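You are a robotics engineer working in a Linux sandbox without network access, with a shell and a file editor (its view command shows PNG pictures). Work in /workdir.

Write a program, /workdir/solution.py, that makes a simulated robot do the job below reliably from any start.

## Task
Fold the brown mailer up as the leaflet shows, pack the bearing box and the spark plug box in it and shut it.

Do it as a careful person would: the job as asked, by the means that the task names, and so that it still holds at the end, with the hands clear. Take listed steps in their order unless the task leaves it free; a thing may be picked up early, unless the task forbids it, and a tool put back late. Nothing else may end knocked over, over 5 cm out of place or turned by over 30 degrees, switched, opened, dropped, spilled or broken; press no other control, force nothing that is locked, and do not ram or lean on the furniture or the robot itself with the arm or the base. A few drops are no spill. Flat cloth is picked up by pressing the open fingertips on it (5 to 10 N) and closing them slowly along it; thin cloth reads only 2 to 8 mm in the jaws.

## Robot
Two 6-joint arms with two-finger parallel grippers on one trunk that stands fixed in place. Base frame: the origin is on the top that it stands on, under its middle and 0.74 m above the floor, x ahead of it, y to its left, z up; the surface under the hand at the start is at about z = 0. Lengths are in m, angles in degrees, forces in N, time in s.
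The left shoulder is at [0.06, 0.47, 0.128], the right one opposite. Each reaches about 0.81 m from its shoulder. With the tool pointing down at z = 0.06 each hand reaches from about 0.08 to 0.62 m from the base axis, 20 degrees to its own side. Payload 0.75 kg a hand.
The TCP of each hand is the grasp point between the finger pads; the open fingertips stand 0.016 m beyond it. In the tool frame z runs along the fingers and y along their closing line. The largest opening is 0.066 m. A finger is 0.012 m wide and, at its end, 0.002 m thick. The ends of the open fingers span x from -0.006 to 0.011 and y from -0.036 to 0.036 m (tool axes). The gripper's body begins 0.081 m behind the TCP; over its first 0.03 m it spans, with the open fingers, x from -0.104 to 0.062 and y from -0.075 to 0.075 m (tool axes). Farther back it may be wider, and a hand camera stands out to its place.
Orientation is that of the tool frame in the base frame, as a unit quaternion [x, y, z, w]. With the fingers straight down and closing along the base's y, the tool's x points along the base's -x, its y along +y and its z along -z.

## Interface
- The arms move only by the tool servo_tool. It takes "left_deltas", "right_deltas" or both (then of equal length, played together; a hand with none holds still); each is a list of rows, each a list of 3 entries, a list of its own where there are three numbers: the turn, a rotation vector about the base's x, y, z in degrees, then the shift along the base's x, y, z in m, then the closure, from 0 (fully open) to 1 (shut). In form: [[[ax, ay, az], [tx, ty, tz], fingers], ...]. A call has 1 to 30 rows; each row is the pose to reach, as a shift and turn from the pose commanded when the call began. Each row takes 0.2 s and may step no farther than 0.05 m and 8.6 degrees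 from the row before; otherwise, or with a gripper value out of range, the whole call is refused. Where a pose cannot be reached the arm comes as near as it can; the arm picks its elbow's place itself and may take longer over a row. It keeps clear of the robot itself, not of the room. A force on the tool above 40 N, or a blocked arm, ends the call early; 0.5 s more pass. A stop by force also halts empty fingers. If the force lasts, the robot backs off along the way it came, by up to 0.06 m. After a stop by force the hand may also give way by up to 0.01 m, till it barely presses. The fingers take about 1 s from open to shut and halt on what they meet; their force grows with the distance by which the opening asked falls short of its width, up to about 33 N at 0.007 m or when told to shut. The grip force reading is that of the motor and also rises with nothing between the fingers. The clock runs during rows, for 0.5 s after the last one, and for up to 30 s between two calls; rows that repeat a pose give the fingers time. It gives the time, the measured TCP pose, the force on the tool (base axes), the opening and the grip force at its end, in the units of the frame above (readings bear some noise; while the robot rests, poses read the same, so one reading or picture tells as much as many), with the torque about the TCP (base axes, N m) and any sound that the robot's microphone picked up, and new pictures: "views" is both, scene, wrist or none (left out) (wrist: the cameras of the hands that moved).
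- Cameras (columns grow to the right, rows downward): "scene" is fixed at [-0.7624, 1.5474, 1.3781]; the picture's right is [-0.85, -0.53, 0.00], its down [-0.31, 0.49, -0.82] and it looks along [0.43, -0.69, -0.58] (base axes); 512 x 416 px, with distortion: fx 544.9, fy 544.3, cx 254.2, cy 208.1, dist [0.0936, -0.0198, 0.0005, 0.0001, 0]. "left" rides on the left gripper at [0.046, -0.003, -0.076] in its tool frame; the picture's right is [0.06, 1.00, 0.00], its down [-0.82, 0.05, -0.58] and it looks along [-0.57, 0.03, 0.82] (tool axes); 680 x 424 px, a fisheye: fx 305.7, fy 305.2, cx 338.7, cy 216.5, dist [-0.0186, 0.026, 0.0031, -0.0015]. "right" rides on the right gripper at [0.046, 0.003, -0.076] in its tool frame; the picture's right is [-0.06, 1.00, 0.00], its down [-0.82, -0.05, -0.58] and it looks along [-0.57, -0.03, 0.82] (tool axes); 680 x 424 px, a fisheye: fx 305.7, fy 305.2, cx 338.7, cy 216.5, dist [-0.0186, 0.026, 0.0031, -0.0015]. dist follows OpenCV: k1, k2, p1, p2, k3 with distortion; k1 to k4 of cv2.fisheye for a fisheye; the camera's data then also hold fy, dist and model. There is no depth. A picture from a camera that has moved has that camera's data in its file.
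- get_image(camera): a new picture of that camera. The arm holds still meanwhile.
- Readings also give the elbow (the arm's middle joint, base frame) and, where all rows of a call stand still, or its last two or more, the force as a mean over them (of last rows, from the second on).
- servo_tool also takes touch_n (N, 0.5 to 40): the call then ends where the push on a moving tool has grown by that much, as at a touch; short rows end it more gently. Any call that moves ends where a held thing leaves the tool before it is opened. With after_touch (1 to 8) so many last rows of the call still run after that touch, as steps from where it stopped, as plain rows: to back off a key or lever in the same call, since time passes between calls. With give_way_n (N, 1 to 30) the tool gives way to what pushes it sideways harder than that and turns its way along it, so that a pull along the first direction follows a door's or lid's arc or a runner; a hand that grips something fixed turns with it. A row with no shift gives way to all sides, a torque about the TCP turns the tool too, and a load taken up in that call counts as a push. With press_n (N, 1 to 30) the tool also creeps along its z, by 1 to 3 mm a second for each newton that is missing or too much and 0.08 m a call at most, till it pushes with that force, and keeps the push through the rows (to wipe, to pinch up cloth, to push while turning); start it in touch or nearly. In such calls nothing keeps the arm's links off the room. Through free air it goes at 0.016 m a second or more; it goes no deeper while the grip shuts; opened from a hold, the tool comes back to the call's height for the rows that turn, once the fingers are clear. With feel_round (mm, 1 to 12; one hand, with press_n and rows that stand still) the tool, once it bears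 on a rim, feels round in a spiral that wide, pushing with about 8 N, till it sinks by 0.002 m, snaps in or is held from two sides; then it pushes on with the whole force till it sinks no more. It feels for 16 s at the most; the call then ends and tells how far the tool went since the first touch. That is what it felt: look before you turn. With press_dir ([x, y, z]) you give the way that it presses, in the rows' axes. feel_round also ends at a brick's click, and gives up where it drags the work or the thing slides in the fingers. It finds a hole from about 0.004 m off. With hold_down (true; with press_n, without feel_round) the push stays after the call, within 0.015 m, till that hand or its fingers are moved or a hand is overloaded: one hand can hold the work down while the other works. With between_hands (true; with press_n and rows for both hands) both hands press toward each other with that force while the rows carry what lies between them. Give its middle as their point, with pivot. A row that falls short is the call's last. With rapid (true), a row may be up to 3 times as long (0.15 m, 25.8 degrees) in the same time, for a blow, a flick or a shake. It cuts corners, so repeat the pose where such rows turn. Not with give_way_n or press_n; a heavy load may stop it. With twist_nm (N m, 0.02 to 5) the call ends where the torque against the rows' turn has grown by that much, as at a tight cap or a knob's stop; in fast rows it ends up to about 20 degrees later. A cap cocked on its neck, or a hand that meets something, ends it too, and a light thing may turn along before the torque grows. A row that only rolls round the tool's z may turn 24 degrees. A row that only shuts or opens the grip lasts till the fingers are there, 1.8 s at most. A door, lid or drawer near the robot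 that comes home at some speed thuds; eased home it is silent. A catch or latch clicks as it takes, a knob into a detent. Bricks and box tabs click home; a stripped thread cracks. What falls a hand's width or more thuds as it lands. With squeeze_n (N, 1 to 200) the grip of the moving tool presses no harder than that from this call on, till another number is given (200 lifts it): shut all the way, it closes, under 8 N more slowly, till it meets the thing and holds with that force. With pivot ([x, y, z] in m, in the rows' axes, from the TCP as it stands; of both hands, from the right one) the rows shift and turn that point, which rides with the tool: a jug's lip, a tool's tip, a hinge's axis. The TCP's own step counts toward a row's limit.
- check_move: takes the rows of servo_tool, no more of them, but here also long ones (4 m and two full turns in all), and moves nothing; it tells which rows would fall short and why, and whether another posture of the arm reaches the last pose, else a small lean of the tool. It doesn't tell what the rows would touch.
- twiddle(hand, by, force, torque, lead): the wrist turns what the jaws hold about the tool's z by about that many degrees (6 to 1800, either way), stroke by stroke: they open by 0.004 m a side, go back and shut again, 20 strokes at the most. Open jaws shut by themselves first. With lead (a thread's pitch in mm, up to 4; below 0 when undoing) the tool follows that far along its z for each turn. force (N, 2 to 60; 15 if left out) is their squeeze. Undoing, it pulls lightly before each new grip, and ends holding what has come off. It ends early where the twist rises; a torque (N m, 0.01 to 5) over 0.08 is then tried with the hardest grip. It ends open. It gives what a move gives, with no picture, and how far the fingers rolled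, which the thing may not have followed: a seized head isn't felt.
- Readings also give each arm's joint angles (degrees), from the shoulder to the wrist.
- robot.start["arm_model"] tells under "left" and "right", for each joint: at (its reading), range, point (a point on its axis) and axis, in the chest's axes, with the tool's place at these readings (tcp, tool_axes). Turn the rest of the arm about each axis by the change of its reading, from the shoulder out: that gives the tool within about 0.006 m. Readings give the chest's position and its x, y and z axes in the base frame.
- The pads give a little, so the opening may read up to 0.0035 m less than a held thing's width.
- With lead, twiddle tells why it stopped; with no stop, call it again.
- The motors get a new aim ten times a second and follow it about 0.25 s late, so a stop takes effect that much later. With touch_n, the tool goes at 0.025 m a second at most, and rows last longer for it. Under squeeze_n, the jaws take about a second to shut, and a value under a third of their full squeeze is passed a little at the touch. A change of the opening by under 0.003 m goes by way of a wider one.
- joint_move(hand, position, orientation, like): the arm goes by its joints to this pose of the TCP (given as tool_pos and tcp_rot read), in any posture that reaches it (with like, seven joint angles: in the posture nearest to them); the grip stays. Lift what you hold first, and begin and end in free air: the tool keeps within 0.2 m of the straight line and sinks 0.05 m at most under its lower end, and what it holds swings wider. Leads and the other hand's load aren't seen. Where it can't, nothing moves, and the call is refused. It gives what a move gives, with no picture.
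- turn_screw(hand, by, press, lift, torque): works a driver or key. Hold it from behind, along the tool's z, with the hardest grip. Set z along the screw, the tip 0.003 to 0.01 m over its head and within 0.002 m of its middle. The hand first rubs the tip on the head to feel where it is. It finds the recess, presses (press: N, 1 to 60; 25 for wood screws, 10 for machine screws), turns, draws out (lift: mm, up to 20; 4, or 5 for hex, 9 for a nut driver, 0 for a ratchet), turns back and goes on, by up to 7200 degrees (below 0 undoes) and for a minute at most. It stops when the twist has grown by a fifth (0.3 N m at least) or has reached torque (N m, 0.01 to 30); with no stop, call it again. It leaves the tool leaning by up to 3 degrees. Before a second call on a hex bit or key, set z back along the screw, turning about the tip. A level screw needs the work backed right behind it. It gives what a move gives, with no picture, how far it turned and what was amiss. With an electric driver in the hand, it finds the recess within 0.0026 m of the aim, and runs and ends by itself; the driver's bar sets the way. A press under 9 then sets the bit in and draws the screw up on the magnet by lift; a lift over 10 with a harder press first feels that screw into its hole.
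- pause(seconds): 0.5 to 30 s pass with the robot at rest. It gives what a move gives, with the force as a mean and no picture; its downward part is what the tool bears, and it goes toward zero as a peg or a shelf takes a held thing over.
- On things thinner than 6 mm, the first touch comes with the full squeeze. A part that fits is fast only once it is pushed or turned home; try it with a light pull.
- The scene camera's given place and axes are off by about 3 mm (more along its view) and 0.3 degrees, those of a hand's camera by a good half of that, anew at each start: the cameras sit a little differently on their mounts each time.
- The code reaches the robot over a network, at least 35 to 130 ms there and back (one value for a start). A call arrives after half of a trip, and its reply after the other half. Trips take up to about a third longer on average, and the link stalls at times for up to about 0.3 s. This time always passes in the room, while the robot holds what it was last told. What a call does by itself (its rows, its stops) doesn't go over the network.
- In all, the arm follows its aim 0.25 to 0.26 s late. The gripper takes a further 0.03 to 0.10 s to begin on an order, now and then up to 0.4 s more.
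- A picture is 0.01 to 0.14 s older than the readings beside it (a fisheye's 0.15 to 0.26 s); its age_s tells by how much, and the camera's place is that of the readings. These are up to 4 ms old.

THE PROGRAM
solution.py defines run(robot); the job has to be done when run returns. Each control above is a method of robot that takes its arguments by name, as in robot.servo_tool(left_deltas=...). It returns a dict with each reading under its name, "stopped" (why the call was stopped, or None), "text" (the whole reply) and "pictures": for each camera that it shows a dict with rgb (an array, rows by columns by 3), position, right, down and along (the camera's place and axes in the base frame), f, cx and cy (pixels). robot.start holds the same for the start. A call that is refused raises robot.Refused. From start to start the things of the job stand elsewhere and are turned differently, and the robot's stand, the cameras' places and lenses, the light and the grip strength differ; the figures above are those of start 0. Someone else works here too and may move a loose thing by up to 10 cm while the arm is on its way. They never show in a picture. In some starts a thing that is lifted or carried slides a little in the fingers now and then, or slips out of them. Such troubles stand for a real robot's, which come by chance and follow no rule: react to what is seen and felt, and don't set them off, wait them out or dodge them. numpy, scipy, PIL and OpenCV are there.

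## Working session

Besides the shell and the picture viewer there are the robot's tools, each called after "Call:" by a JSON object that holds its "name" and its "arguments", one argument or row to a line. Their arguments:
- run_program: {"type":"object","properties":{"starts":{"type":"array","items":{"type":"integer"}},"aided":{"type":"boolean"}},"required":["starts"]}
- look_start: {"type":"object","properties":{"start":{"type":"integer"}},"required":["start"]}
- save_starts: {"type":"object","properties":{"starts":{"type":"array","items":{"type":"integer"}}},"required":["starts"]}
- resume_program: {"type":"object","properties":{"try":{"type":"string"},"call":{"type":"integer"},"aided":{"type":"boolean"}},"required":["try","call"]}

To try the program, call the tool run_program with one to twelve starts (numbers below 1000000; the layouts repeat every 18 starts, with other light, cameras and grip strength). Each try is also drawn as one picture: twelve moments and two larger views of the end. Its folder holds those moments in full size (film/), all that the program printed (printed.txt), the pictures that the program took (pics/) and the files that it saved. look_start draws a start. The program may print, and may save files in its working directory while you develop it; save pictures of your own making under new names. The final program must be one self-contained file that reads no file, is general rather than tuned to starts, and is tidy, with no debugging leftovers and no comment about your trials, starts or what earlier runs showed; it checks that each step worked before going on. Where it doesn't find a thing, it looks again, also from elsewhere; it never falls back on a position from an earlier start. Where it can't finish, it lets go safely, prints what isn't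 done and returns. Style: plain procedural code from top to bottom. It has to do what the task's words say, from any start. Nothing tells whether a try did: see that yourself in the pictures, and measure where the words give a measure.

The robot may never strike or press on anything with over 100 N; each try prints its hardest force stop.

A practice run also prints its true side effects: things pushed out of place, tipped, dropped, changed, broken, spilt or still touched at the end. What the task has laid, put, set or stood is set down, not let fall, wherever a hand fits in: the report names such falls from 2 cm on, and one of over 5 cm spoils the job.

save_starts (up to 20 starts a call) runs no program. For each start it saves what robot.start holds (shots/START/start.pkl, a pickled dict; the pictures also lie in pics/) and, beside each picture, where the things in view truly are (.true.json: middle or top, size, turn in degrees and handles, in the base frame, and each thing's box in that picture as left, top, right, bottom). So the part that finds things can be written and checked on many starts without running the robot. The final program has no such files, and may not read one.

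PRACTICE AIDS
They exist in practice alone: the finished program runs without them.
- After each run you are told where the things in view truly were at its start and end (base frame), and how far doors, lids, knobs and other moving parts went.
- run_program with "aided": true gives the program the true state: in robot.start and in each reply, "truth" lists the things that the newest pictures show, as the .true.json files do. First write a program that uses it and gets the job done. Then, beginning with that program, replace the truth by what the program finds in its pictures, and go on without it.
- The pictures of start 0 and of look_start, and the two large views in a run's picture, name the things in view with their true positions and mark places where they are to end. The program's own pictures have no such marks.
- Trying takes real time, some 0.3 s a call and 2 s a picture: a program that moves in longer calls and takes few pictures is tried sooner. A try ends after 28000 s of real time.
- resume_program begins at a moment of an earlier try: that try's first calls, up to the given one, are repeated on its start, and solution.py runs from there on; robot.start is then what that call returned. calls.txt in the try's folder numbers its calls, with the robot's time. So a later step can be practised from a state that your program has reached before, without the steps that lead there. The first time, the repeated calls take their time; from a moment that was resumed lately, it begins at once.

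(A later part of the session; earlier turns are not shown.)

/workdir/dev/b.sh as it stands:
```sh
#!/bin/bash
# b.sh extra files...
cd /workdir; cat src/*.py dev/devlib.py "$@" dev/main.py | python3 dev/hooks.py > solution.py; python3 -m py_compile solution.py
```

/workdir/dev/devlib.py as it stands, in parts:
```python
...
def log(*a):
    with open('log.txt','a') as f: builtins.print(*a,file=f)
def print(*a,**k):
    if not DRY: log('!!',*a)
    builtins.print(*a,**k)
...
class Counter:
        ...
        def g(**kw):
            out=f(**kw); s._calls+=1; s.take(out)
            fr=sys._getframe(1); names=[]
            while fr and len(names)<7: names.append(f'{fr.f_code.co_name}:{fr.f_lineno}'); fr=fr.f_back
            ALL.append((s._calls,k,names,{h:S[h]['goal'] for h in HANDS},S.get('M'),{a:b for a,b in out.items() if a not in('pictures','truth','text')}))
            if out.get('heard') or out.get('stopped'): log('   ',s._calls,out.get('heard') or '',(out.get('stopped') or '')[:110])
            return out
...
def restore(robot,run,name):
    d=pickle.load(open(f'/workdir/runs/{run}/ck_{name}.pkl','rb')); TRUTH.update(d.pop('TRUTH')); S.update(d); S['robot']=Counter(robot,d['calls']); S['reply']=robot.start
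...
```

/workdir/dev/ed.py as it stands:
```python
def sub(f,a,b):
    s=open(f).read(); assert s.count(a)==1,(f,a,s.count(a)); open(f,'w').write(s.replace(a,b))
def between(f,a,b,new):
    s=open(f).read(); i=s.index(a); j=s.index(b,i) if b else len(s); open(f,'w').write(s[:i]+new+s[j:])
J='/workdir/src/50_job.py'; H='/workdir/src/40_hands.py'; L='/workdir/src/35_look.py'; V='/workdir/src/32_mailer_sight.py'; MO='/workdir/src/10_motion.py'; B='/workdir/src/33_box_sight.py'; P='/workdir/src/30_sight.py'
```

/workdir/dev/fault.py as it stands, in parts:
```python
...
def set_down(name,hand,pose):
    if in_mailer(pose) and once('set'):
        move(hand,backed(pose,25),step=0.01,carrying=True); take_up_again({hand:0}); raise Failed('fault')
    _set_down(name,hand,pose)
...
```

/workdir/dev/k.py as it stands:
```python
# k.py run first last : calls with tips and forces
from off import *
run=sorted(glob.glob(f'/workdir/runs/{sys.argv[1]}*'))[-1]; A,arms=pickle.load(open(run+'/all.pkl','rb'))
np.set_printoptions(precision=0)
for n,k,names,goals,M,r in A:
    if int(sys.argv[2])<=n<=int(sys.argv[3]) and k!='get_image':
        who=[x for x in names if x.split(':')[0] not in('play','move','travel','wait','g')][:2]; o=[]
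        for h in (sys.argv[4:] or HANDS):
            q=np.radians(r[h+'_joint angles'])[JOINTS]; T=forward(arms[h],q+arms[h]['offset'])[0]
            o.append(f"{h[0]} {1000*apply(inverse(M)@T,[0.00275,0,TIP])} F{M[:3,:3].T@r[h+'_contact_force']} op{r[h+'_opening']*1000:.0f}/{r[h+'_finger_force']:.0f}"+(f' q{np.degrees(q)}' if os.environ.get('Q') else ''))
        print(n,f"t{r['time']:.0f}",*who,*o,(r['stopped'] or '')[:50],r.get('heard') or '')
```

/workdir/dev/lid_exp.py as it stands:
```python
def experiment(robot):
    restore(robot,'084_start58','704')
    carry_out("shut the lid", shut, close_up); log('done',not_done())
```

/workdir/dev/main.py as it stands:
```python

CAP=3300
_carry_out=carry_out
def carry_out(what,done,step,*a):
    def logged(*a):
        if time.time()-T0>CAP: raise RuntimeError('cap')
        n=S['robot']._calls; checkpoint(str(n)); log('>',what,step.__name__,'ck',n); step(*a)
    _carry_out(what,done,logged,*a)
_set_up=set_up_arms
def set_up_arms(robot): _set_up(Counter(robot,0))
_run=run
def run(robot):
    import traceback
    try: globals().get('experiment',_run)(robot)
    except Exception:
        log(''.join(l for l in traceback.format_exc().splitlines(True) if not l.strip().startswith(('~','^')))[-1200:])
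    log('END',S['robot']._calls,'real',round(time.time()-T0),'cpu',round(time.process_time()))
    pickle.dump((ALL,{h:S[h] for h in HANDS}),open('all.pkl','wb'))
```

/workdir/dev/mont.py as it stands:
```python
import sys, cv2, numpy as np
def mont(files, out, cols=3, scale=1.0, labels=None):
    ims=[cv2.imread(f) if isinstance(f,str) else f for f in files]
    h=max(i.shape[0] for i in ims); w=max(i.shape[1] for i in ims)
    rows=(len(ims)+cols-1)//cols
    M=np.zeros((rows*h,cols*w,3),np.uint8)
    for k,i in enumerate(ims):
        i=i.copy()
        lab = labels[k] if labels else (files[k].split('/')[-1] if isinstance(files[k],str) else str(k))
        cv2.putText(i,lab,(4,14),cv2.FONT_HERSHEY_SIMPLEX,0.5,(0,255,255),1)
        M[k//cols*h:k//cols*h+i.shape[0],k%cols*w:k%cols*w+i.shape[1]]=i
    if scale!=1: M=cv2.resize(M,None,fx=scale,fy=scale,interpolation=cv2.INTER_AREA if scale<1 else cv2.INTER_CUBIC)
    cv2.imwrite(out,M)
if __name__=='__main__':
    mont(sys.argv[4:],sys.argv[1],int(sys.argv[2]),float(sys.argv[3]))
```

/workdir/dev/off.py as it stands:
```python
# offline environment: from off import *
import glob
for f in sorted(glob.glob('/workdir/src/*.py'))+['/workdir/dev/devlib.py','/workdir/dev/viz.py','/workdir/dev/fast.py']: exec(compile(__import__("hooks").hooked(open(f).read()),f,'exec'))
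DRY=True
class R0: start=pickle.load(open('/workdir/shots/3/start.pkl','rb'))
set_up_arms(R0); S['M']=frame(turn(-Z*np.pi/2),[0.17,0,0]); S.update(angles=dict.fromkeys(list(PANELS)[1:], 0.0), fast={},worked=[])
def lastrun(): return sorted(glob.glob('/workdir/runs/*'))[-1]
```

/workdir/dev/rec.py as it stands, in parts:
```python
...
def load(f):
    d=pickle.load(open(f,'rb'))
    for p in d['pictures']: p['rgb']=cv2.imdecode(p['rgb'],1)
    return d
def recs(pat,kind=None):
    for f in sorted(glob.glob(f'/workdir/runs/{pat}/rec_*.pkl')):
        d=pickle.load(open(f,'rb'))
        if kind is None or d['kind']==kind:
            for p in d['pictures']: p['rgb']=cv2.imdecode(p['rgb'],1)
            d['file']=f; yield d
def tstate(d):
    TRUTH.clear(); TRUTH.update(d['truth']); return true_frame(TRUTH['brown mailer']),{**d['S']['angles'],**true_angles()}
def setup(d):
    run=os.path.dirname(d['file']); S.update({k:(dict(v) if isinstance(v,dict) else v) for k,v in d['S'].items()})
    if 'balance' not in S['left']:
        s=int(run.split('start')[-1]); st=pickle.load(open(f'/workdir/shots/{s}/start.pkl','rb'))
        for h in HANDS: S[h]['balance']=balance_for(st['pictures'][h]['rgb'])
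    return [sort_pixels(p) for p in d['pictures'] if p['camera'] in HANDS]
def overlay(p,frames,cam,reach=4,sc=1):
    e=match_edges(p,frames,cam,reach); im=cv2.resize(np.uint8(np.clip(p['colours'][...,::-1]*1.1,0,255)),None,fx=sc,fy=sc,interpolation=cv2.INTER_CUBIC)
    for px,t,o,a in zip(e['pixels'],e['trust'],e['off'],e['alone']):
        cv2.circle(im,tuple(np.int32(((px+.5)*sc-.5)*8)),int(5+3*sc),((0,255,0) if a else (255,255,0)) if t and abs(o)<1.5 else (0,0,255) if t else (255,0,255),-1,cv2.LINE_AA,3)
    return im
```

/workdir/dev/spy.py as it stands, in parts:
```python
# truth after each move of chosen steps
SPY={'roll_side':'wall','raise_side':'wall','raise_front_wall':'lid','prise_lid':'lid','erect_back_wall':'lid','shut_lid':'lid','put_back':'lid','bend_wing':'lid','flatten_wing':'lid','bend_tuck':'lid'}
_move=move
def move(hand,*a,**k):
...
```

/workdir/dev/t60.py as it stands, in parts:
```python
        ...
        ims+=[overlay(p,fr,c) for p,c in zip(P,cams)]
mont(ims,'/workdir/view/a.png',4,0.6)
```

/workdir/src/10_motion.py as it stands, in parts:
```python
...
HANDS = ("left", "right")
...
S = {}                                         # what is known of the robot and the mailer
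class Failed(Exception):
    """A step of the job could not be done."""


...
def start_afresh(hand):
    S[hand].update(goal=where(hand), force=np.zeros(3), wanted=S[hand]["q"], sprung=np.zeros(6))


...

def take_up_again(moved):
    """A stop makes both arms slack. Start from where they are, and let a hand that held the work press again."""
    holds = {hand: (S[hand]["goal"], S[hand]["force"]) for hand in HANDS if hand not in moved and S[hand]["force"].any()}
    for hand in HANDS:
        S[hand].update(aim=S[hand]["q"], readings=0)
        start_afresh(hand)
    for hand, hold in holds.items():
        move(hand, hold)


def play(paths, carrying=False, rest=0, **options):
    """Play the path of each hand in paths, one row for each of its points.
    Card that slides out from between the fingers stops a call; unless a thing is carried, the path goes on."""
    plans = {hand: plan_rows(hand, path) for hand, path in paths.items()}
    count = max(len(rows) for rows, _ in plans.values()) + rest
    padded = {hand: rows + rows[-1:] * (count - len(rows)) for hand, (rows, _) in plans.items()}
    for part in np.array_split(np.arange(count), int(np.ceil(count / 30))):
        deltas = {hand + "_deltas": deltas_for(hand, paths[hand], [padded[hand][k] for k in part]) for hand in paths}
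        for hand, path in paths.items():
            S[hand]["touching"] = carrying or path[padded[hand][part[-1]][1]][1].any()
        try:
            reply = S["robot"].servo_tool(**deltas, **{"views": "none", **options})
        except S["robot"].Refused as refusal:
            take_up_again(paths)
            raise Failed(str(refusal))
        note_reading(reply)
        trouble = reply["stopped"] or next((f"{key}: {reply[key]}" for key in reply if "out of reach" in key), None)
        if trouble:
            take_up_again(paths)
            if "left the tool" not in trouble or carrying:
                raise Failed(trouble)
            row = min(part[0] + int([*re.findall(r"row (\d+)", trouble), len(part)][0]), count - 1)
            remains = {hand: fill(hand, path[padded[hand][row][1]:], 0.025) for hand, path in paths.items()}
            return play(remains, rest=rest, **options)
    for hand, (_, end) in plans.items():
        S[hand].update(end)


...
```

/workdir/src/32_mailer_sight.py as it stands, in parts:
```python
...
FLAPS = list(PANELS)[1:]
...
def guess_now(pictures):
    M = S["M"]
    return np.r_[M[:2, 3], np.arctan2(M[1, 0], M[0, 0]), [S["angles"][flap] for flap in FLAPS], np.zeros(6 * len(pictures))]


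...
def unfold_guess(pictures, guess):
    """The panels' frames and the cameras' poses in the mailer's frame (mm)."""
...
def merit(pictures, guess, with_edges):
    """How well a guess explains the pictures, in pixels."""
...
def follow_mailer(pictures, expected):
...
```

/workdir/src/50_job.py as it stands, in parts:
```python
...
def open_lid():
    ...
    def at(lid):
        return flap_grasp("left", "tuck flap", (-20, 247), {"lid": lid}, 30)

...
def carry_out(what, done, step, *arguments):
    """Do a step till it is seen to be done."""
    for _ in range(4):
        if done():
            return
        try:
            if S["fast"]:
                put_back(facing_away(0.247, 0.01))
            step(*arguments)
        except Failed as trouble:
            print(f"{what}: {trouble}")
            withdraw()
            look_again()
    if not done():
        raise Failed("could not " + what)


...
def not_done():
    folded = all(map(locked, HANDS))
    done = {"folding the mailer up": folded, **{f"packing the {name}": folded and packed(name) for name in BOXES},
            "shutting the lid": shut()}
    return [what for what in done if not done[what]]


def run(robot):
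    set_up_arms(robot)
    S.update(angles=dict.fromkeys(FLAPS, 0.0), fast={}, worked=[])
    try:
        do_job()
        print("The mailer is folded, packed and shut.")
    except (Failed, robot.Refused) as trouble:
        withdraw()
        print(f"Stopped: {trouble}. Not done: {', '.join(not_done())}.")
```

```bash
cd /workdir/dev; OMP_NUM_THREADS=1 python3 k.py 086 704 720 right; OMP_NUM_THREADS=1 python3 k.py 086 792 802 right; OMP_NUM_THREADS=1 python3 k.py 086 809 818 right;OMP_NUM_THREADS=1 python3 k.py 086 826 834 right; cd ..; grep -n "passed" -B3 runs/084_start56/log.txt | cut -c1-200;  grep -n "passed" -B8 runs/084_start59/log.txt | cut -c1-200
```

```text
705 t1645 hold_down:1019 hold_rim:1648 r [161.  -7. 138.] F[-1.  1. -2.] op60/0  
706 t1647 hold_down:1020 hold_rim:1648 r [99. -9. 79.] F[ 3. -4.  1.] op60/0  
707 t1648 settle:302 hold_down:1021 r [99. -8. 77.] F[ 5. -4.  0.] op60/0  
708 t1651 hold_down:1022 hold_rim:1648 r [94. -8. 65.] F[ 4. -2. 15.] op60/1  
709 t1656 turn_flap:1599 open_lid:1683 r [94. -8. 65.] F[ 3. -1. 16.] op60/1  
710 t1658 take_up_again:213 turn_flap:1599 r [94. -8. 66.] F[ 4. -1. 31.] op60/1  
711 t1659 withdraw:1068 carry_out:1735 r [94. -8. 65.] F[ 4. -1. 32.] op60/0  
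712 t1661 withdraw:1069 carry_out:1735 r [94. -8. 65.] F[ 4. -1. 31.] op60/1  
713 t1664 withdraw:1070 carry_out:1735 r [94. -8. 65.] F[ 4. -1. 31.] op60/1  
714 t1666 withdraw:1068 carry_out:1735 r [ 96. -10.  64.] F[0. 3. 9.] op60/0  
715 t1668 withdraw:1069 carry_out:1735 r [96. -8. 64.] F[ 2. -3.  0.] op66/0  
716 t1671 withdraw:1070 carry_out:1735 r [172.  -7. 143.] F[ 3. -0. -5.] op66/0  
717 t1676 take_pictures:862 look:875 r [187. -74. 186.] F[-2.  0.  1.] op66/0  
720 t1681 hold_down:1019 hold_rim:1648 r [162.  -8. 140.] F[-3.  2.  2.] op60/0  
793 t1847 hold_down:1019 hold_rim:1648 r [162.  -8. 140.] F[ 0. -1. -2.] op60/0  
794 t1849 hold_down:1020 hold_rim:1648 r [101.  -9.  78.] F[ 4. -1. -2.] op60/0  
795 t1850 settle:302 hold_down:1021 r [99. -9. 77.] F[ 3. -4.  0.] op60/0  
796 t1852 settle:302 hold_down:1021 r [99. -9. 76.] F[ 1. -1. -1.] op60/0  
797 t1855 hold_down:1022 hold_rim:1648 r [93. -8. 66.] F[-1.  4. 19.] op60/1  
798 t1860 turn_flap:1599 open_lid:1683 r [94. -8. 66.] F[ 3. -1. 17.] op60/0  
799 t1861 turn_flap:1600 open_lid:1683 r [94. -8. 66.] F[ 4. -0. 17.] op60/0  
800 t1863 take_up_again:213 r [93. -8. 66.] F[-2.  2.  1.] op60/0 stopped in row 8 (right hand): the force on the to 
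801 t1864 withdraw:1068 carry_out:1735 r [93. -8. 66.] F[-0.  1.  1.] op60/0  
802 t1866 withdraw:1069 carry_out:1735 r [93. -8. 66.] F[-1.  1.  1.] op60/0  
810 t1886 hold_down:1019 hold_rim:1648 r [162.  -9. 139.] F[-1. -1. -3.] op60/0  
811 t1888 hold_down:1020 hold_rim:1648 r [100.  -9.  79.] F[ 1.  1. -0.] op60/0  
812 t1890 settle:302 hold_down:1021 r [99. -9. 78.] F[ 2.  1. -0.] op60/0  
813 t1891 settle:302 hold_down:1021 r [98. -8. 77.] F[-1. -1.  1.] op60/0  
814 t1894 hold_down:1022 hold_rim:1648 r [93. -8. 66.] F[ 1.  1. 16.] op60/0  
815 t1899 turn_flap:1599 open_lid:1683 r [93. -8. 66.] F[ 2.  1. 17.] op60/1  
816 t1900 turn_flap:1600 open_lid:1683 r [93. -8. 66.] F[ 1.  2. 18.] op60/1  
817 t1902 take_up_again:213 r [94. -8. 66.] F[-3.  2.  1.] op60/0 stopped in row 8 (right hand): the force on the to 
818 t1904 withdraw:1068 carry_out:1735 r [94. -8. 65.] F[-1.  2.  1.] op60/0  
827 t1925 hold_down:1019 hold_rim:1648 r [163.  -8. 137.] F[-2.  1. -3.] op60/0  
828 t1928 hold_down:1020 hold_rim:1648 r [98. -8. 77.] F[ 3. -3. -0.] op60/0  
829 t1931 hold_down:1022 hold_rim:1648 r [92. -7. 69.] F[ 1. -0. 18.] op60/0  
830 t1936 turn_flap:1599 open_lid:1683 r [92. -8. 68.] F[ 0. -0. 18.] op60/0  
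831 t1937 turn_flap:1600 open_lid:1683 r [92. -8. 68.] F[-1. -1. 18.] op60/0  
832 t1939 take_up_again:213 r [92. -8. 69.] F[-1.  1. -1.] op60/0 stopped in row 8 (right hand): the force on the to 
833 t1940 withdraw:1068 carry_out:1735 r [92. -8. 68.] F[-1.  1. -1.] op60/0  
834 t1942 withdraw:1069 carry_out:1735 r [92. -7. 68.] F[-1.  1.  0.] op60/0  
193-      .shut_li l815 [90 20 93 94 91 88] tip 17 -43 70 F -1 0 22 op 62/0 M 1 4 2 t0
194-      .shut_li l818 [87 34 93 94 91 89] tip 21 -42 73 F -1 -1 2 op 62/0 M 1 4 2 t0
195-  shut_lid n=824 t=1847 (257,32,-89) e(-2,-1,-0.1) [2% 319/326] llw=105/93 rlw=107/94
196:    830  stopped in row 4 (left hand): the force on the tool passed its limit at 40 N (the readings are from after the 
197:!! shut the lid: stopped in row 4 (left hand): the force on the tool passed its limit at 40 N (the readings are from after the stop); the commanded pose is now the measured one
17-      .prise_l r116 [0 0 0 0 0 0] tip 89 187 2 F 3 11 4 op 61/5 M 1 -2 2 t0
18-      .prise_l r119 [8 0 0 1 0 0] tip 96 154 116 F 1 -1 -5 op 60/0 M 0 -3 2 t0
19-  start_back_wall n=136 t=312 (112,45,-89) e(-1,2,-0.8) [2% 280/285] bw=32 lid=11
20-> fold the front wall raise_front_wall ck 136
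21-  slide_blank n=145 t=334 (207,47,-90) e(-0,1,-0.1) [2% 297/300] 
22-      .raise_f r155 [11 0 0 1 0 28] tip 27 103 13 F 4 -2 1 op 0/26 M 0 2 19 t17
23-      .raise_f l157 [11 0 0 1 0 28] tip -64 -77 22 F 7 -2 -2 op 66/0 M 0 4 22 t21
24-      .raise_f r159 [11 0 0 1 0 28] tip 38 81 57 F 0 0 -5 op 0/26 M 0 4 22 t21
25:    165  stopped in row 13 (right hand): the force on the tool passed its limit at 40 N (the readings are from after th
26:!! fold the front wall: stopped in row 13 (right hand): the force on the tool passed its limit at 40 N (the readings are from after the stop); the commanded pose is now the measured one
```

```bash
cd /workdir/dev; Q=1 OMP_NUM_THREADS=1 python3 k.py 084_start59 150 168; echo; OMP_NUM_THREADS=1 python3 k.py 084_start59 176 200 | head -20; cd ..; sed -n 22,42p runs/084_start59/log.txt | cut -c1-200; grep -h "raise_f r" runs/084*/log.txt | cut -c1-120
```

```text
150 t351 lay_finger:1175 raise_front_wall:1227 l [ -65. -108.   25.] F[0. 0. 1.] op66/0 q[ 103.   16.  116.  -37.   67. -145.] r [214. -40. 192.] F[-2.  2.  2.] op66/0 q[ 70. -17. 113.   0.  68.  -8.]  
151 t355 raise_front_wall:1230 logged:1873 l [ -65. -108.   25.] F[0. 0. 0.] op66/0 q[ 103.   16.  116.  -37.   67. -145.] r [ 50.  67. 103.] F[10. -4. -4.] op0/26 q[  70.   17.   93.  -14.   46. -108.]  
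152 t357 raise_front_wall:1231 logged:1873 l [ -65. -108.   25.] F[-0. -1. -0.] op66/0 q[ 103.   16.  116.  -37.   67. -145.] r [28. 88. 38.] F[ 3. -1. -0.] op0/25 q[  69.   26.   91.  -15.   39. -108.]  
153 t358 settle:302 raise_front_wall:1232 l [ -65. -108.   25.] F[-0. -0.  1.] op66/0 q[ 103.   16.  116.  -37.   67. -145.] r [28. 88. 39.] F[ 4. -2. -0.] op0/26 q[  69.   26.   91.  -15.   39. -108.]  
154 t361 raise_front_wall:1233 logged:1873 l [ -65. -108.   25.] F[0. 0. 0.] op66/0 q[ 103.   16.  116.  -37.   67. -145.] r [ 27. 103.  13.] F[ 4. -2.  1.] op0/26 q[  67.   30.   90.  -15.   35. -109.]  
156 t364 raise_front_wall:1234 logged:1873 l [-65. -77.  22.] F[ 7. -2. -2.] op66/0 q[  98.   16.  117.  -39.   64. -148.] r [ 28. 104.  13.] F[-1.  1.  1.] op0/26 q[  67.   30.   90.  -15.   35. -108.]  
158 t368 raise_front_wall:1236 logged:1873 l [-65. -76.  22.] F[ 2. -2. -2.] op66/0 q[  98.   16.  117.  -39.   64. -148.] r [38. 81. 57.] F[-0. -0. -5.] op0/26 q[  69.   23.   92.  -14.   42. -108.]  
160 t370 hold_down:1001 raise_front_wall:1237 l [-64. -76.  23.] F[ 3. -1. -3.] op66/0 q[  98.   16.  117.  -39.   64. -148.] r [10. 53. 94.] F[-1. -0.  2.] op0/26 q[  59.   32.   70.   28.   70. -138.]  
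161 t373 hold_down:1002 raise_front_wall:1237 l [-64. -76.  23.] F[ 2. -1. -1.] op66/0 q[  98.   16.  117.  -39.   64. -148.] r [-23.  26.  17.] F[ 5. -3.  1.] op0/26 q[  63.   40.   71.   30.   60. -139.]  
162 t374 settle:302 hold_down:1003 l [-64. -76.  23.] F[ 2.  0. -2.] op66/0 q[  98.   16.  117.  -39.   64. -148.] r [-23.  25.  15.] F[-6.  3.  1.] op0/26 q[  63.   40.   71.   30.   60. -139.]  
163 t375 settle:302 hold_down:1003 l [-64. -76.  23.] F[ 2. -0. -2.] op66/0 q[  98.   16.  117.  -39.   64. -148.] r [-23.  26.  15.] F[ 1. -0.  0.] op0/26 q[  63.   40.   71.   30.   60. -139.]  
164 t378 hold_down:1004 raise_front_wall:1237 l [-64. -76.  22.] F[ 2. -1. -2.] op66/0 q[  98.   16.  117.  -39.   64. -148.] r [-26.  22.   5.] F[ 2. -1. 20.] op0/26 q[  64.   42.   72.   30.   58. -140.]  
165 t381 raise_front_wall:1238 logged:1873 l [-66. -47.  52.] F[-4. -2. -0.] op30/1 q[  94.   12.  116.  -39.   66. -154.] r [-26.  22.   5.] F[ 3. -1.  2.] op0/0 q[  64.   42.   71.   30.   58. -140.] stopped in row 13 (right hand): the force on the t 
166 t383 take_up_again:213 l [-66. -48.  52.] F[-1. -3.  1.] op30/1 q[  94.   12.  116.  -39.   66. -154.] r [-25.  23.   4.] F[ 1.  0. 15.] op0/0 q[  64.   42.   72.   30.   58. -140.]  
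167 t385 withdraw:1050 carry_out:1709 l [-64. -50.  57.] F[-0. -1. -4.] op31/2 q[  94.   11.  116.  -39.   66. -155.] r [-25.  23.   4.] F[ 1.  0. 14.] op0/0 q[  64.   42.   72.   30.   58. -140.]  
168 t386 withdraw:1051 carry_out:1709 l [-65. -49.  57.] F[ 7. -4.  1.] op41/1 q[  94.   11.  116.  -39.   66. -155.] r [-25.  23.   4.] F[ 0.  1. 14.] op0/0 q[  64.   42.   72.   30.   58. -140.]  

177 t414 lay_finger:1172 raise_front_wall:1227 l [-109.  -56.  137.] F[-4.  0.  1.] op66/0 r [209. -40. 193.] F[-2.  2.  1.] op66/0  
178 t420 lay_finger:1172 raise_front_wall:1227 l [-66. -94. 111.] F[-2. -0. -1.] op66/0 r [209. -40. 193.] F[-2.  2.  0.] op66/0  
179 t422 lay_finger:1173 raise_front_wall:1227 l [-67. -94.  52.] F[-6.  2. -1.] op66/0 r [209. -40. 194.] F[-2.  2. -0.] op66/0  
180 t423 settle:302 lay_finger:1174 l [-65. -95.  53.] F[0. 1. 2.] op66/0 r [209. -40. 194.] F[-2.  1.  0.] op66/0  
181 t424 lay_finger:1175 raise_front_wall:1227 l [-67. -89.  46.] F[-9.  1. -1.] op66/0 r [209. -40. 194.] F[-1.  1. -0.] op66/0  
182 t427 raise_front_wall:1234 logged:1873 l [-66. -58.  43.] F[-2.  0. -2.] op66/0 r [209. -40. 194.] F[-1. -1.  0.] op66/0  
184 t432 hold_down:1001 raise_front_wall:1237 l [-65. -58.  43.] F[ 1. -1. -1.] op66/0 r [ 9. 49. 92.] F[ 8. -5. -1.] op0/22  
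185 t434 hold_down:1002 raise_front_wall:1237 l [-65. -58.  44.] F[ 1. -1. -1.] op66/0 r [-20.  26.  15.] F[ 3. -1.  3.] op0/23  
186 t436 settle:302 hold_down:1003 l [-65. -58.  44.] F[ 1. -1. -1.] op66/0 r [-22.  26.  15.] F[-3.  3.  2.] op0/22  
187 t437 settle:302 hold_down:1003 l [-65. -58.  44.] F[ 1. -0. -2.] op66/0 r [-22.  26.  15.] F[-1.  1.  0.] op0/23  
188 t440 hold_down:1004 raise_front_wall:1237 l [-65. -57.  44.] F[ 1. -0. -2.] op66/0 r [-25.  21.   4.] F[-0.  1. 22.] op0/23  
189 t444 raise_front_wall:1238 logged:1873 l [-68.  -8.  36.] F[ -8. -10.  13.] op30/0 r [-25.  21.   4.] F[-1. -0. 22.] op0/23  
191 t457 raise_front_wall:1239 logged:1873 l [-68.  -8.  36.] F[-9. -7. 10.] op30/0 r [-25.  22.   4.] F[-0.  1. 22.] op0/23  
192 t459 raise_front_wall:1240 logged:1873 l [-66. -59.  55.] F[-9.  3. -1.] op41/0 r [-25.  22.   4.] F[ 0.  0. 22.] op0/23  
194 t461 raise_front_wall:1241 logged:1873 l [ -66. -103.  110.] F[ 5. -0. -0.] op41/0 r [-25.  22.   4.] F[-0.  1. 22.] op0/23  
195 t464 let_go:1017 raise_front_wall:1242 l [ -66. -103.  110.] F[ 5. -1. -0.] op41/0 r [-24.  21.   7.] F[ 5. -3. -3.] op0/23  
196 t466 let_go:1018 raise_front_wall:1242 l [ -65. -103.  110.] F[ 4. -0. -1.] op41/0 r [12. 52. 93.] F[-8.  6. -2.] op0/23  
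197 t472 take_pictures:844 look:857 l [-115.  -58.  140.] F[ 9. -0. -0.] op66/0 r [210. -38. 192.] F[-2.  1. -2.] op66/0  
198 t477 take_pictures:844 look:857 l [-138.  -43.  183.] F[3. 2. 1.] op66/0 r [210. -39. 192.] F[-2.  1. -1.] op66/0  
      .raise_f r155 [11 0 0 1 0 28] tip 27 103 13 F 4 -2 1 op 0/26 M 0 2 19 t17
      .raise_f l157 [11 0 0 1 0 28] tip -64 -77 22 F 7 -2 -2 op 66/0 M 0 4 22 t21
      .raise_f r159 [11 0 0 1 0 28] tip 38 81 57 F 0 0 -5 op 0/26 M 0 4 22 t21
    165  stopped in row 13 (right hand): the force on the tool passed its limit at 40 N (the readings are from after th
!! fold the front wall: stopped in row 13 (right hand): the force on the tool passed its limit at 40 N (the readings are from after the stop); the commanded pose is now the measured one
  carry_out n=176 t=408 (209,41,-91) e(-0,1,-0.6) [2% 311/318] fw=46
> fold the front wall raise_front_wall ck 176
      .raise_f l183 [11 0 0 1 46 28] tip -66 -58 43 F -2 0 -2 op 66/0 M 0 -1 2 t0
      .raise_f l190 [11 0 0 1 146 28] tip -68 -8 36 F -8 -10 13 op 30/0 M 0 -1 2 t0
      .raise_f l193 [11 0 0 1 88 28] tip -66 -59 55 F -9 3 -1 op 41/0 M 0 -1 2 t0
  raise_front_wall n=200 t=477 (210,41,-91) e(-0,2,-0.7) [2% 332/338] fw=88 lfe=-13 rfe=-13
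> fold the back wall raise_back_wall ck 200
  slide_blank n=209 t=499 (211,68,-90) e(-1,1,-0.2) [2% 337/349] bw=28
  raise_back_wall n=225 t=562 (210,68,-90) e(-1,1,-1.0) [2% 369/385] bw=87? lbe=-8 rbe=-8?
> fold the right back ear fold_ear ck 225
  slide_blank n=234 t=585 (250,3,-90) e(0,1,-0.3) [2% 358/368] bw=84?
  fold_ear n=252 t=643 (250,3,-90) e(-0,2,-0.3) [2% 350/359] bw=74? rbe=87
> fold the right front ear fold_ear ck 252
  fold_ear n=270 t=702 (249,3,-90) e(1,1,-0.3) [2% 356/365] fw=78? rfe=87
> fold the left back ear fold_ear ck 270
  fold_ear n=287 t=760 (249,3,-90) e(-0,1,-0.3) [2% 356/362] lbe=86
      .raise_f r142 [10 -1 0 1 0 30] tip 27 104 14 F 5 -1 0 op 0/22 M 1 4 17 t16
      .raise_f r146 [10 -1 0 1 0 30] tip 39 79 57 F -4 2 -1 op 0/23 M 1 2 8 t7
      .raise_f r142 [12 -1 0 1 0 24] tip 28 104 11 F -8 2 2 op 0/24 M 2 5 18 t16
      .raise_f r146 [12 -1 0 1 0 24] tip 38 80 57 F -1 -1 -5 op 0/24 M 2 6 21 t20
      .raise_f r155 [11 0 0 1 0 28] tip 27 103 13 F 4 -2 1 op 0/26 M 0 2 19 t17
      .raise_f r159 [11 0 0 1 0 28] tip 38 81 57 F 0 0 -5 op 0/26 M 0 4 22 t21
      .raise_f r134 [11 -1 0 1 0 27] tip 28 104 13 F 3 -1 1 op 0/25 M -1 7 18 t16
      .raise_f r138 [11 -1 0 1 0 27] tip 38 80 55 F 1 -1 -5 op 0/24 M -1 9 21 t20
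      .raise_f r107 [11 -1 0 1 0 28] tip 27 103 13 F 2 0 0 op 0/23 M -1 -2 18 t17
      .raise_f r111 [11 -1 0 1 0 28] tip 39 80 56 F -6 3 -3 op 0/23 M -1 -1 21 t20
```

```bash
cd /workdir; python3 - <<'E'
import sys; sys.path.insert(0,'/workdir/dev')
from ed import *
between(MO,'def take_up_again','def play(','''def take_up_again(moved, stopped):
    """Start from where the moved hands are. A stop makes the other arm slack too: if it held the work, it presses again."""
    slack = HANDS if stopped else moved
    holds = {hand: (S[hand]["goal"], S[hand]["force"]) for hand in slack if hand not in moved and S[hand]["force"].any()}
    for hand in slack:
        S[hand].update(aim=S[hand]["q"], readings=0)
        start_afresh(hand)
    for hand, hold in holds.items():
        move(hand, hold)


''')
sub(MO,'''            take_up_again(paths)
            raise Failed(str(refusal))''','''            take_up_again(paths, False)
            raise Failed(str(refusal))''')
sub(MO,'''            take_up_again(paths)
            if "left''','''            take_up_again(paths, reply["stopped"])
            if "left''')
sub(J,'(-20, 247), {"lid": lid}, 30)','(-50, 250), {"lid": lid}, np.interp(lid, (0, 50), (20, 52)))')
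sub('/workdir/dev/fault.py','take_up_again({hand:0})','take_up_again({hand:0},False)')
E
cd dev; OMP_NUM_THREADS=1 LIM=20 python3 dry2.py 3 2>&1 | sed -n '/AGAIN/,$p' | cut -c1-200 | head -16; grep -h "out of reach\|stopped" ../runs/0[678]*/log.txt | sed 's/[0-9.]\+/N/g' | cut -c1-230 | sort | uniq -c | sort -rn | head -20
```

```text
AGAIN
r hold_rim 575 hold_down  [ 40 -16 133  52  43 -83]
r hold_rim 575 hold_down  [ 50   0 131  68  29 -96]
r hold_rim 575 hold_down  [ 51   2 131  71  28 -98]
l turn_flap 526 turn_flap bracket/tf:19@62 [ 101   17  151 -131   87   76]
l turn_flap 527 turn_flap root-1/low:14@100 root-1/lwt:14@100 finger-1/fw:14@100 [  89   19  141 -142   79   73]
l turn_flap 529 turn_flap finger+1/tf:7@100 [  89   19  141 -142   79   73]
l turn_flap 530 turn_flap finger-1/tf:-0@18 [ 61   9  89 -11  54 -29]
l turn_flap 532 turn_flap  [ 83   0 119 -79  43  31]
l turn_flap 533 turn_flap  [ 83   0 119 -80  43  32]
l turn_flap 534 turn_flap  [ 92  -9 123 -73  52  27]
r open_lid 611 open_lid  [ 51   1 130  68  29 -95]
r open_lid 611 let_go  [ 40 -17 133  51  44 -81]
l open_lid 612 look  [ 70 -21 116  -4  61   7]
r open_lid 612 look  [ 70 -20 116  -4  61   8]
r hold_rim 575 hold_down  [ 40 -16 133  52  43 -83]
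     75     N  stopped in row N (right hand): the held thing left the tool; the commanded pose is now the measured one
     68     N  stopped in row N (left hand): the held thing left the tool; the commanded pose is now the measured one
     32     N  stopped in row N (right hand): the force on the tool passed its limit at N N (the readings are from after the
     27     N  stopped in row N (left hand): the force on the tool passed its limit at N N (the readings are from after the 
     22 !! lock the right side: stopped in row N (right hand): the force on the tool passed its limit at N N (the readings are from after the stop); the commanded pose is now the measured one
     11 !! open the lid again: left hand out of reach, approached as far as the arm can: row N (row N: the arm would meet the robot's body; short by N m and N degrees)
     10     N  stopped in row N (right hand): the force on the tool passed its limit at N N (the readings are from after th
      8 !! turn the blank round: stopped in row N (left hand): the force on the tool passed its limit at N N (the readings are from after the stop); the commanded pose is now the measured one
      8 !! fold the back wall: stopped in row N (left hand): the force on the tool passed its limit at N N (the readings are from after the stop); the commanded pose is now the measured one
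      5 !! open the lid again: stopped in row N (right hand): the force on the tool passed its limit at N N (the readings are from after the stop); the commanded pose is now the measured one
      5 !! fold the front wall: stopped in row N (left hand): the force on the tool passed its limit at N N (the readings are from after the stop); the commanded pose is now the measured one
      4 <run_path>NFailed: right hand out of reach, approached as far as the arm can: row N (row N: the arm would meet the robot's body; short by N m and N degrees)
      4 !! turn the blank round: stopped in row N (right hand): the force on the tool passed its limit at N N (the readings are from after the stop); the commanded pose is now the measured one
      4 !! pack the spark plug box: right hand out of reach, approached as far as the arm can: row N (row N: the arm would meet the robot's body; short by N m and N degrees)
      4 !! pack the bearing box: left hand out of reach, approached as far as the arm can: row N (row N: the arm would meet the robot's body; short by N m and N degrees)
      4     N  stopped in row N (left hand): the force on the tool passed its limit at N N (the readings are from after the
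      3 !! lock the right side: stopped in row N (left hand): the force on the tool passed its limit at N N (the readings are from after the stop); the commanded pose is now the measured one
      3 !! fold the front wall: stopped in row N (right hand): the force on the tool passed its limit at N N (the readings are from after the stop); the commanded pose is now the measured one
      2 stopped in row N (right hand): the force on the to
      2 r lean N pitch N push N down N slow FAILED stopped in row N (right hand):
```

```bash
cd /workdir; python3 - <<'E'
import sys; sys.path.insert(0,'/workdir/dev')
from ed import *
sub(MO,'''    """A step of the job could not be done."""
''','''    """A step of the job went wrong."""


class GivenUp(Exception):
    """A step went wrong so often that it is not tried again."""
''')
sub(J,'raise Failed("could not " + what)','raise GivenUp("could not " + what)')
sub(J,'except (Failed, robot.Refused)','except (Failed, GivenUp, robot.Refused)')
E
dev/b.sh dev/aided.py dev/spy.py dev/lid_exp.py; sed -i "s/'bend_tuck':'lid'/'bend_tuck':'lid','turn_flap':'lid'/" dev/spy.py; dev/b.sh dev/aided.py dev/spy.py dev/lid_exp.py
```

```text
(no output)
```

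Call:
{"name": "resume_program", "arguments": {
  "try": "084_start58",
  "call": 704,
  "aided": true
}}

```text
start 58: the program ran to its end; ended at 1742 s after 52 calls; force stops 0; side effects: none; picture: runs/087_start58/film.png
truly, at the start (base frame, m): brown mailer middle [0.175, 0.114, 0.002], turned 61.0 degrees; bearing box middle [0.279, 0.446, 0.009], turned -125.0 degrees; brown mailer inside top [0.172, 0.116, 0.003], turned 61.0 degrees; spark plug box middle [0.076, -0.227, 0.011], turned 62.0 degrees; brown mailer right inner wall middle [0.27, 0.283, 0.002], turned to 0.0 degrees (shut 90.0, open 0.0); brown mailer right wall top middle [0.254, 0.253, 0.002], turned to 0.0 degrees (shut 90.0, open 0.0); brown mailer right outer wall middle [0.236, 0.223, 0.002], turned to -0.0 degrees (shut 90.0, open 0.0); brown mailer right back ear middle [0.156, 0.257, 0.002], turned to 0.0 degrees (shut 90.0, open 0.0); brown mailer right front ear middle [0.307, 0.172, 0.002], turned to -0.0 degrees (shut 90.0, open 0.0); brown mailer right lid wing middle [0.075, 0.292, 0.002], turned to 0.0 degrees (shut 90.0, open 0.0); brown mailer back wall middle [0.098, 0.157, 0.002], turned to -0.0 degrees (shut 90.0, open 0.0); brown mailer front wall middle [0.252, 0.071, 0.002], turned to 0.0 degrees (shut 90.0, open 0.0); brown mailer lid middle [0.023, 0.2, 0.002], turned to -0.0 degrees (shut 90.0, open 0.0); brown mailer tuck flap middle [-0.049, 0.24, 0.002], turned to -0.0 degrees (shut 90.0, open 0.0)
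truly, at the end (base frame, m): brown mailer left wall top middle [0.253, 0.103, 0.065], turned to 82.9 degrees (shut 90.0, open 0.0); brown mailer right wall top middle [0.251, -0.077, 0.065], turned to 81.9 degrees (shut 90.0, open 0.0); brown mailer left outer wall middle [0.253, 0.107, 0.033], turned to 89.6 degrees (shut 90.0, open 0.0); brown mailer left lid wing middle [0.254, 0.095, 0.039], turned to 91.5 degrees (shut 90.0, open 0.0); brown mailer left inner wall middle [0.253, 0.1, 0.034], turned to 96.4 degrees (shut 90.0, open 0.0); brown mailer right outer wall middle [0.251, -0.08, 0.033], turned to 89.6 degrees (shut 90.0, open 0.0); brown mailer right lid wing middle [0.253, -0.068, 0.039], turned to 91.9 degrees (shut 90.0, open 0.0); brown mailer right inner wall middle [0.251, -0.073, 0.035], turned to 97.4 degrees (shut 90.0, open 0.0); brown mailer lid middle [0.253, 0.013, 0.062], turned to 91.9 degrees (shut 90.0, open 0.0); brown mailer front wall middle [0.195, 0.014, 0.033], turned to 88.7 degrees (shut 90.0, open 0.0); brown mailer tuck flap middle [0.198, 0.014, 0.032], turned to 87.6 degrees (shut 90.0, open 0.0); brown mailer back wall middle [0.308, 0.013, 0.033], turned to 90.5 degrees (shut 90.0, open 0.0)
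truly, parts that move: brown mailer right inner wall turns from 90 (shut) to 0 (open) degrees: 0 at the start, 0 to 97.5 on the way, 97.4 at the end; brown mailer right wall top turns from 90 (shut) to 0 (open) degrees: 0 at the start, 0 to 81.9 on the way, 81.9 at the end; brown mailer right outer wall turns from 90 (shut) to 0 (open) degrees: -0 at the start, -0 to 89.7 on the way, 89.6 at the end; brown mailer right back ear turns from 90 (shut) to 0 (open) degrees: 0 at the start, 0 to 89.5 on the way, 89.5 at the end; brown mailer right front ear turns from 90 (shut) to 0 (open) degrees: -0 at the start, -0 to 89.5 on the way, 89.5 at the end; brown mailer right lid wing turns from 90 (shut) to 0 (open) degrees: 0 at the start, 0 to 92 on the way, 91.9 at the end; brown mailer back wall turns from 90 (shut) to 0 (open) degrees: -0 at the start, -0 to 91.2 on the way, 90.5 at the end; brown mailer front wall turns from 90 (shut) to 0 (open) degrees: 0 at the start, 0 to 90.9 on the way, 88.7 at the end
```

```bash
cd /workdir; cut -c1-200 runs/087*/log.txt
```

```text
> shut the lid close_up ck 704
> open the lid again open_lid ck 704
      .turn_fl l712 [53 44 92 92 91 91] tip -50 -55 128 F 2 -1 4 op 4/0 M 1 1 3 t1
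      .turn_fl l714 [-16 38 92 92 91 91] tip -49 78 186 F -9 -7 -6 op 4/0 M 1 2 2 t0
      .turn_fl l717 [15 41 92 92 91 91] tip -50 7 176 F 4 2 -2 op 12/0 M 1 2 2 t0
      .turn_fl l719 [10 42 92 92 91 91] tip -49 6 177 F 2 2 -1 op 30/0 M 1 2 2 t0
  open_lid n=725 t=1689 (249,15,-90) e(-2,-3,-0.2) [2% 314/337] fw=91 bw=92 lid=7 tf=46/43 lfe=90 lbe=90? llw=91 low=90 lwt=82 liw=98 rfe=90? rbe=90? rlw=94 row=90 rwt=82 riw=98
      .shut_li l731 [9 43 92 92 91 91] tip 22 39 197 F 1 0 -4 op 56/0 M 2 3 2 t0
      .shut_li l735 [29 78 92 92 91 91] tip 21 0 146 F 5 2 2 op 56/1 M 2 3 2 t0
      .shut_li l737 [31 104 92 92 91 91] tip 21 5 133 F -3 -7 0 op 56/2 M 2 3 2 t0
      .shut_li l739 [43 110 92 92 91 91] tip 20 -6 115 F 10 5 5 op 57/2 M 2 3 2 t0
      .shut_li l741 [55 110 92 92 91 91] tip 19 -15 100 F 5 0 2 op 56/2 M 2 3 2 t0
      .shut_li l743 [65 108 92 92 91 91] tip 19 -21 89 F 9 0 2 op 56/2 M 2 3 2 t0
      .shut_li l745 [73 107 92 92 91 91] tip 19 -25 78 F 5 -2 4 op 56/1 M 2 3 2 t0
      .shut_li l747 [93 87 92 92 89 90] tip 16 -42 66 F -4 0 19 op 65/0 M 2 3 2 t0
      .shut_li l750 [92 88 92 92 89 90] tip 22 -43 71 F 5 1 1 op 62/0 M 2 3 2 t0
  shut_lid n=756 t=1742 (251,15,-90) e(-2,-1,-0.5) [2% 315/318] lid=106/92 tf=95/88
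done []
END 756 real 116 cpu 3
```

```bash
cd /workdir; cat > dev/lid_exp.py <<'E'
_fs=finger_stop; SP=[1]
def finger_stop(flap,spot,changes,R,side,op,force,off=0):
    if SP[0] and flap=='lid' and changes['lid']>75: changes={'lid':75}; force=min(force,2)
    return _fs(flap,spot,changes,R,side,op,force,off)
_sl=shut_lid
def shut_lid():
    _sl(); SP[0]=0
def experiment(robot):
    restore(robot,'084_start58','704')
    carry_out("shut the lid", shut, close_up); log('done',not_done())
E
dev/b.sh dev/aided.py dev/spy.py dev/lid_exp.py
```

```text
(no output)
```

Call:
{"name": "resume_program", "arguments": {
  "try": "084_start58",
  "call": 704,
  "aided": true
}}

```text
start 58: the program ran to its end; ended at 1741 s after 51 calls; force stops 0; side effects: none; picture: runs/088_start58/film.png
truly, at the start (base frame, m): brown mailer middle [0.175, 0.114, 0.002], turned 61.0 degrees; bearing box middle [0.279, 0.446, 0.009], turned -125.0 degrees; brown mailer inside top [0.172, 0.116, 0.003], turned 61.0 degrees; spark plug box middle [0.076, -0.227, 0.011], turned 62.0 degrees; brown mailer right inner wall middle [0.27, 0.283, 0.002], turned to 0.0 degrees (shut 90.0, open 0.0); brown mailer right wall top middle [0.254, 0.253, 0.002], turned to 0.0 degrees (shut 90.0, open 0.0); brown mailer right outer wall middle [0.236, 0.223, 0.002], turned to -0.0 degrees (shut 90.0, open 0.0); brown mailer right back ear middle [0.156, 0.257, 0.002], turned to 0.0 degrees (shut 90.0, open 0.0); brown mailer right front ear middle [0.307, 0.172, 0.002], turned to -0.0 degrees (shut 90.0, open 0.0); brown mailer right lid wing middle [0.075, 0.292, 0.002], turned to 0.0 degrees (shut 90.0, open 0.0); brown mailer back wall middle [0.098, 0.157, 0.002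], turned to -0.0 degrees (shut 90.0, open 0.0); brown mailer front wall middle [0.252, 0.071, 0.002], turned to 0.0 degrees (shut 90.0, open 0.0); brown mailer lid middle [0.023, 0.2, 0.002], turned to -0.0 degrees (shut 90.0, open 0.0); brown mailer tuck flap middle [-0.049, 0.24, 0.002], turned to -0.0 degrees (shut 90.0, open 0.0)
truly, at the end (base frame, m): brown mailer middle [0.252, 0.014, 0.002], turned -91.0 degrees; spark plug box middle [0.254, -0.023, 0.014], turned 180.0 degrees; brown mailer left wall top middle [0.253, 0.104, 0.065], turned to 82.9 degrees (shut 90.0, open 0.0); brown mailer left lid wing middle [0.25, 0.096, 0.051], turned to 91.4 degrees (shut 90.0, open 0.0); brown mailer right wall top middle [0.251, -0.076, 0.065], turned to 81.9 degrees (shut 90.0, open 0.0); brown mailer left outer wall middle [0.253, 0.108, 0.033], turned to 89.6 degrees (shut 90.0, open 0.0); brown mailer right lid wing middle [0.248, -0.067, 0.051], turned to 91.9 degrees (shut 90.0, open 0.0); brown mailer right outer wall middle [0.251, -0.079, 0.033], turned to 89.6 degrees (shut 90.0, open 0.0); brown mailer tuck flap middle [0.198, 0.015, 0.055], turned to 98.0 degrees (shut 90.0, open 0.0); brown mailer lid middle [0.253, 0.014, 0.074], turned to 79.0 degrees (shut 90.0, open 0.0); brown mailer front wall middle [0.194, 0.015, 0.033], turned to 87.6 degrees (shut 90.0, open 0.0); brown mailer back wall middle [0.308, 0.014, 0.033], turned to 91.2 degrees (shut 90.0, open 0.0)
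truly, parts that move: brown mailer right inner wall turns from 90 (shut) to 0 (open) degrees: 0 at the start, 0 to 97.5 on the way, 97.4 at the end; brown mailer right wall top turns from 90 (shut) to 0 (open) degrees: 0 at the start, 0 to 81.9 on the way, 81.9 at the end; brown mailer right outer wall turns from 90 (shut) to 0 (open) degrees: -0 at the start, -0 to 89.7 on the way, 89.6 at the end; brown mailer right back ear turns from 90 (shut) to 0 (open) degrees: 0 at the start, 0 to 89.5 on the way, 89.5 at the end; brown mailer right front ear turns from 90 (shut) to 0 (open) degrees: -0 at the start, -0 to 89.5 on the way, 89.5 at the end; brown mailer right lid wing turns from 90 (shut) to 0 (open) degrees: 0 at the start, 0 to 92 on the way, 91.9 at the end; brown mailer back wall turns from 90 (shut) to 0 (open) degrees: -0 at the start, -0 to 91.2 on the way, 91.2 at the end; brown mailer front wall turns from 90 (shut) to 0 (open) degrees: 0 at the start, 0 to 90.9 on the way, 87.6 at the end
```

```bash
cd /workdir; cut -c1-200 runs/088*/log.txt | tail -n +12
```

```text
      .shut_li l740 [55 111 92 92 91 91] tip 20 -14 101 F 6 0 0 op 56/2 M 1 2 2 t0
      .shut_li l742 [66 111 92 92 91 91] tip 20 -20 86 F 5 1 0 op 56/2 M 1 2 2 t0
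      .shut_li l744 [74 110 92 92 91 91] tip 20 -24 76 F 1 -3 0 op 56/1 M 1 2 2 t0
      .shut_li l746 [79 98 92 92 88 91] tip 19 -40 81 F -2 0 -1 op 62/0 M 1 2 2 t0
      .shut_li l749 [79 98 92 92 88 91] tip 21 -40 81 F 6 4 1 op 62/0 M 1 2 2 t0
  shut_lid n=755 t=1741 (250,16,-90) e(-2,-2,0.6) [2% 287/303] fw=88 lid=116/79 tf=96
done []
END 755 real 108 cpu 3
```

```bash
cd /workdir/dev; cat > t63.py <<'E'
from rec import *
from mont import mont
ims=[]
for run in sys.argv[1:]:
  for r in sorted(glob.glob('/workdir/runs/'+run)):
    f=sorted(glob.glob(r+'/rec_*.pkl'))[-1]; d=load(f); d['file']=f; P=setup(d); M,A=tstate(d); ex=d['args'][0]
    if 'tuck flap' not in ex: continue
    ok=follow_mailer(P,ex); g=guess_now(P); g=S['fit'][0].copy(); iL,iT=3+FLAPS.index('lid'),3+FLAPS.index('tuck flap'); out=[]
    got=g[iL]
    for lid in (67,72,76,80,84,88,91,95,105,116):
        g[iL]=lid; g[iT]=88+max(0,90-lid)*0.9; out.append((merit(P,g,False),merit(P,g,True)))
    out=np.array(out); out-=out[6]
    print(r[-12:],ok,'true',A['lid'],'got',round(got),' '.join('%d/%d'%tuple(o) for o in out))
    if len(ims)<4:
        g[iL]=A['lid']; g[iT]=A['tuck flap']; fr,cams=unfold_guess(P,g); ims+=[overlay(p,fr,c,4,2)[100:700,380:1000] for p,c in zip(P,cams)]
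mont(ims,'/workdir/view/a.png',4,0.65)
E
OMP_NUM_THREADS=1 python3 t63.py 088* 087* '080*'
```

```text
/088_start58 True true 79.0 got 116 -1048/-122 -482/-109 -51/-84 350/446 43/-61 0/-343 0/0 0/1169 0/1705 0/3124
/087_start58 True true 91.9 got 106 -1683/-822 -1156/-1264 -775/-770 -382/-273 -46/343 0/125 0/0 0/1399 0/1969 0/2545
/080_start36 True true 92.7 got 114 -1806/-829 -1298/-1565 -893/-1023 -504/-579 -138/18 0/291 0/0 0/1124 0/2093 0/2359
/080_start37 True true 91.5 got 111 -1645/-848 -1142/-932 -769/-822 -365/-354 -42/50 0/114 0/0 0/876 0/1470 0/1862
/080_start38 True true 91.1 got 110 -1575/-644 -1100/-1114 -679/-626 -285/-163 -9/167 0/92 0/0 0/1445 0/1958 -3/2704
/080_start40 True true 92.3 got 107 -1777/-973 -1255/-1424 -841/-815 -441/-319 -104/245 0/238 0/0 0/1363 0/2182 0/2803
/080_start42 True true 91.2 got 107 -1598/-646 -1087/-1150 -703/-646 -301/-194 -6/335 0/35 0/0 0/1545 0/2091 0/2794
/080_start43 True true 91.6 got 102 -1599/-683 -1106/-770 -710/-597 -347/-279 -28/156 0/154 0/0 0/1342 0/1946 0/2456
/080_start45 True true 92.1 got 113 -1690/-682 -1195/-1211 -803/-839 -425/-461 -86/122 0/292 0/0 0/1124 0/1872 0/2697
/080_start47 True true 91.6 got 106 -1597/-803 -1057/-1257 -663/-741 -306/-214 -6/419 0/211 0/0 0/1259 0/1765 -3/2509
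/080_start49 True true 91.4 got 109 -1688/-851 -1208/-625 -801/-1016 -410/-520 -69/-69 0/574 0/0 0/1263 0/1843 0/2477
/080_start51 True true 91.4 got 112 -1672/-486 -1160/-259 -780/-713 -354/-242 -41/115 0/249 0/0 0/1612 0/2210 0/2908
/080_start52 True true 91.1 got 109 -1608/-750 -1125/-972 -735/-694 -323/-251 -12/184 0/335 0/0 0/1410 0/1953 0/2427
/080_start53 True true 91.8 got 107 -1688/-909 -1190/-1150 -792/-745 -418/-382 -69/83 0/213 0/0 0/1355 0/2044 0/2531
```

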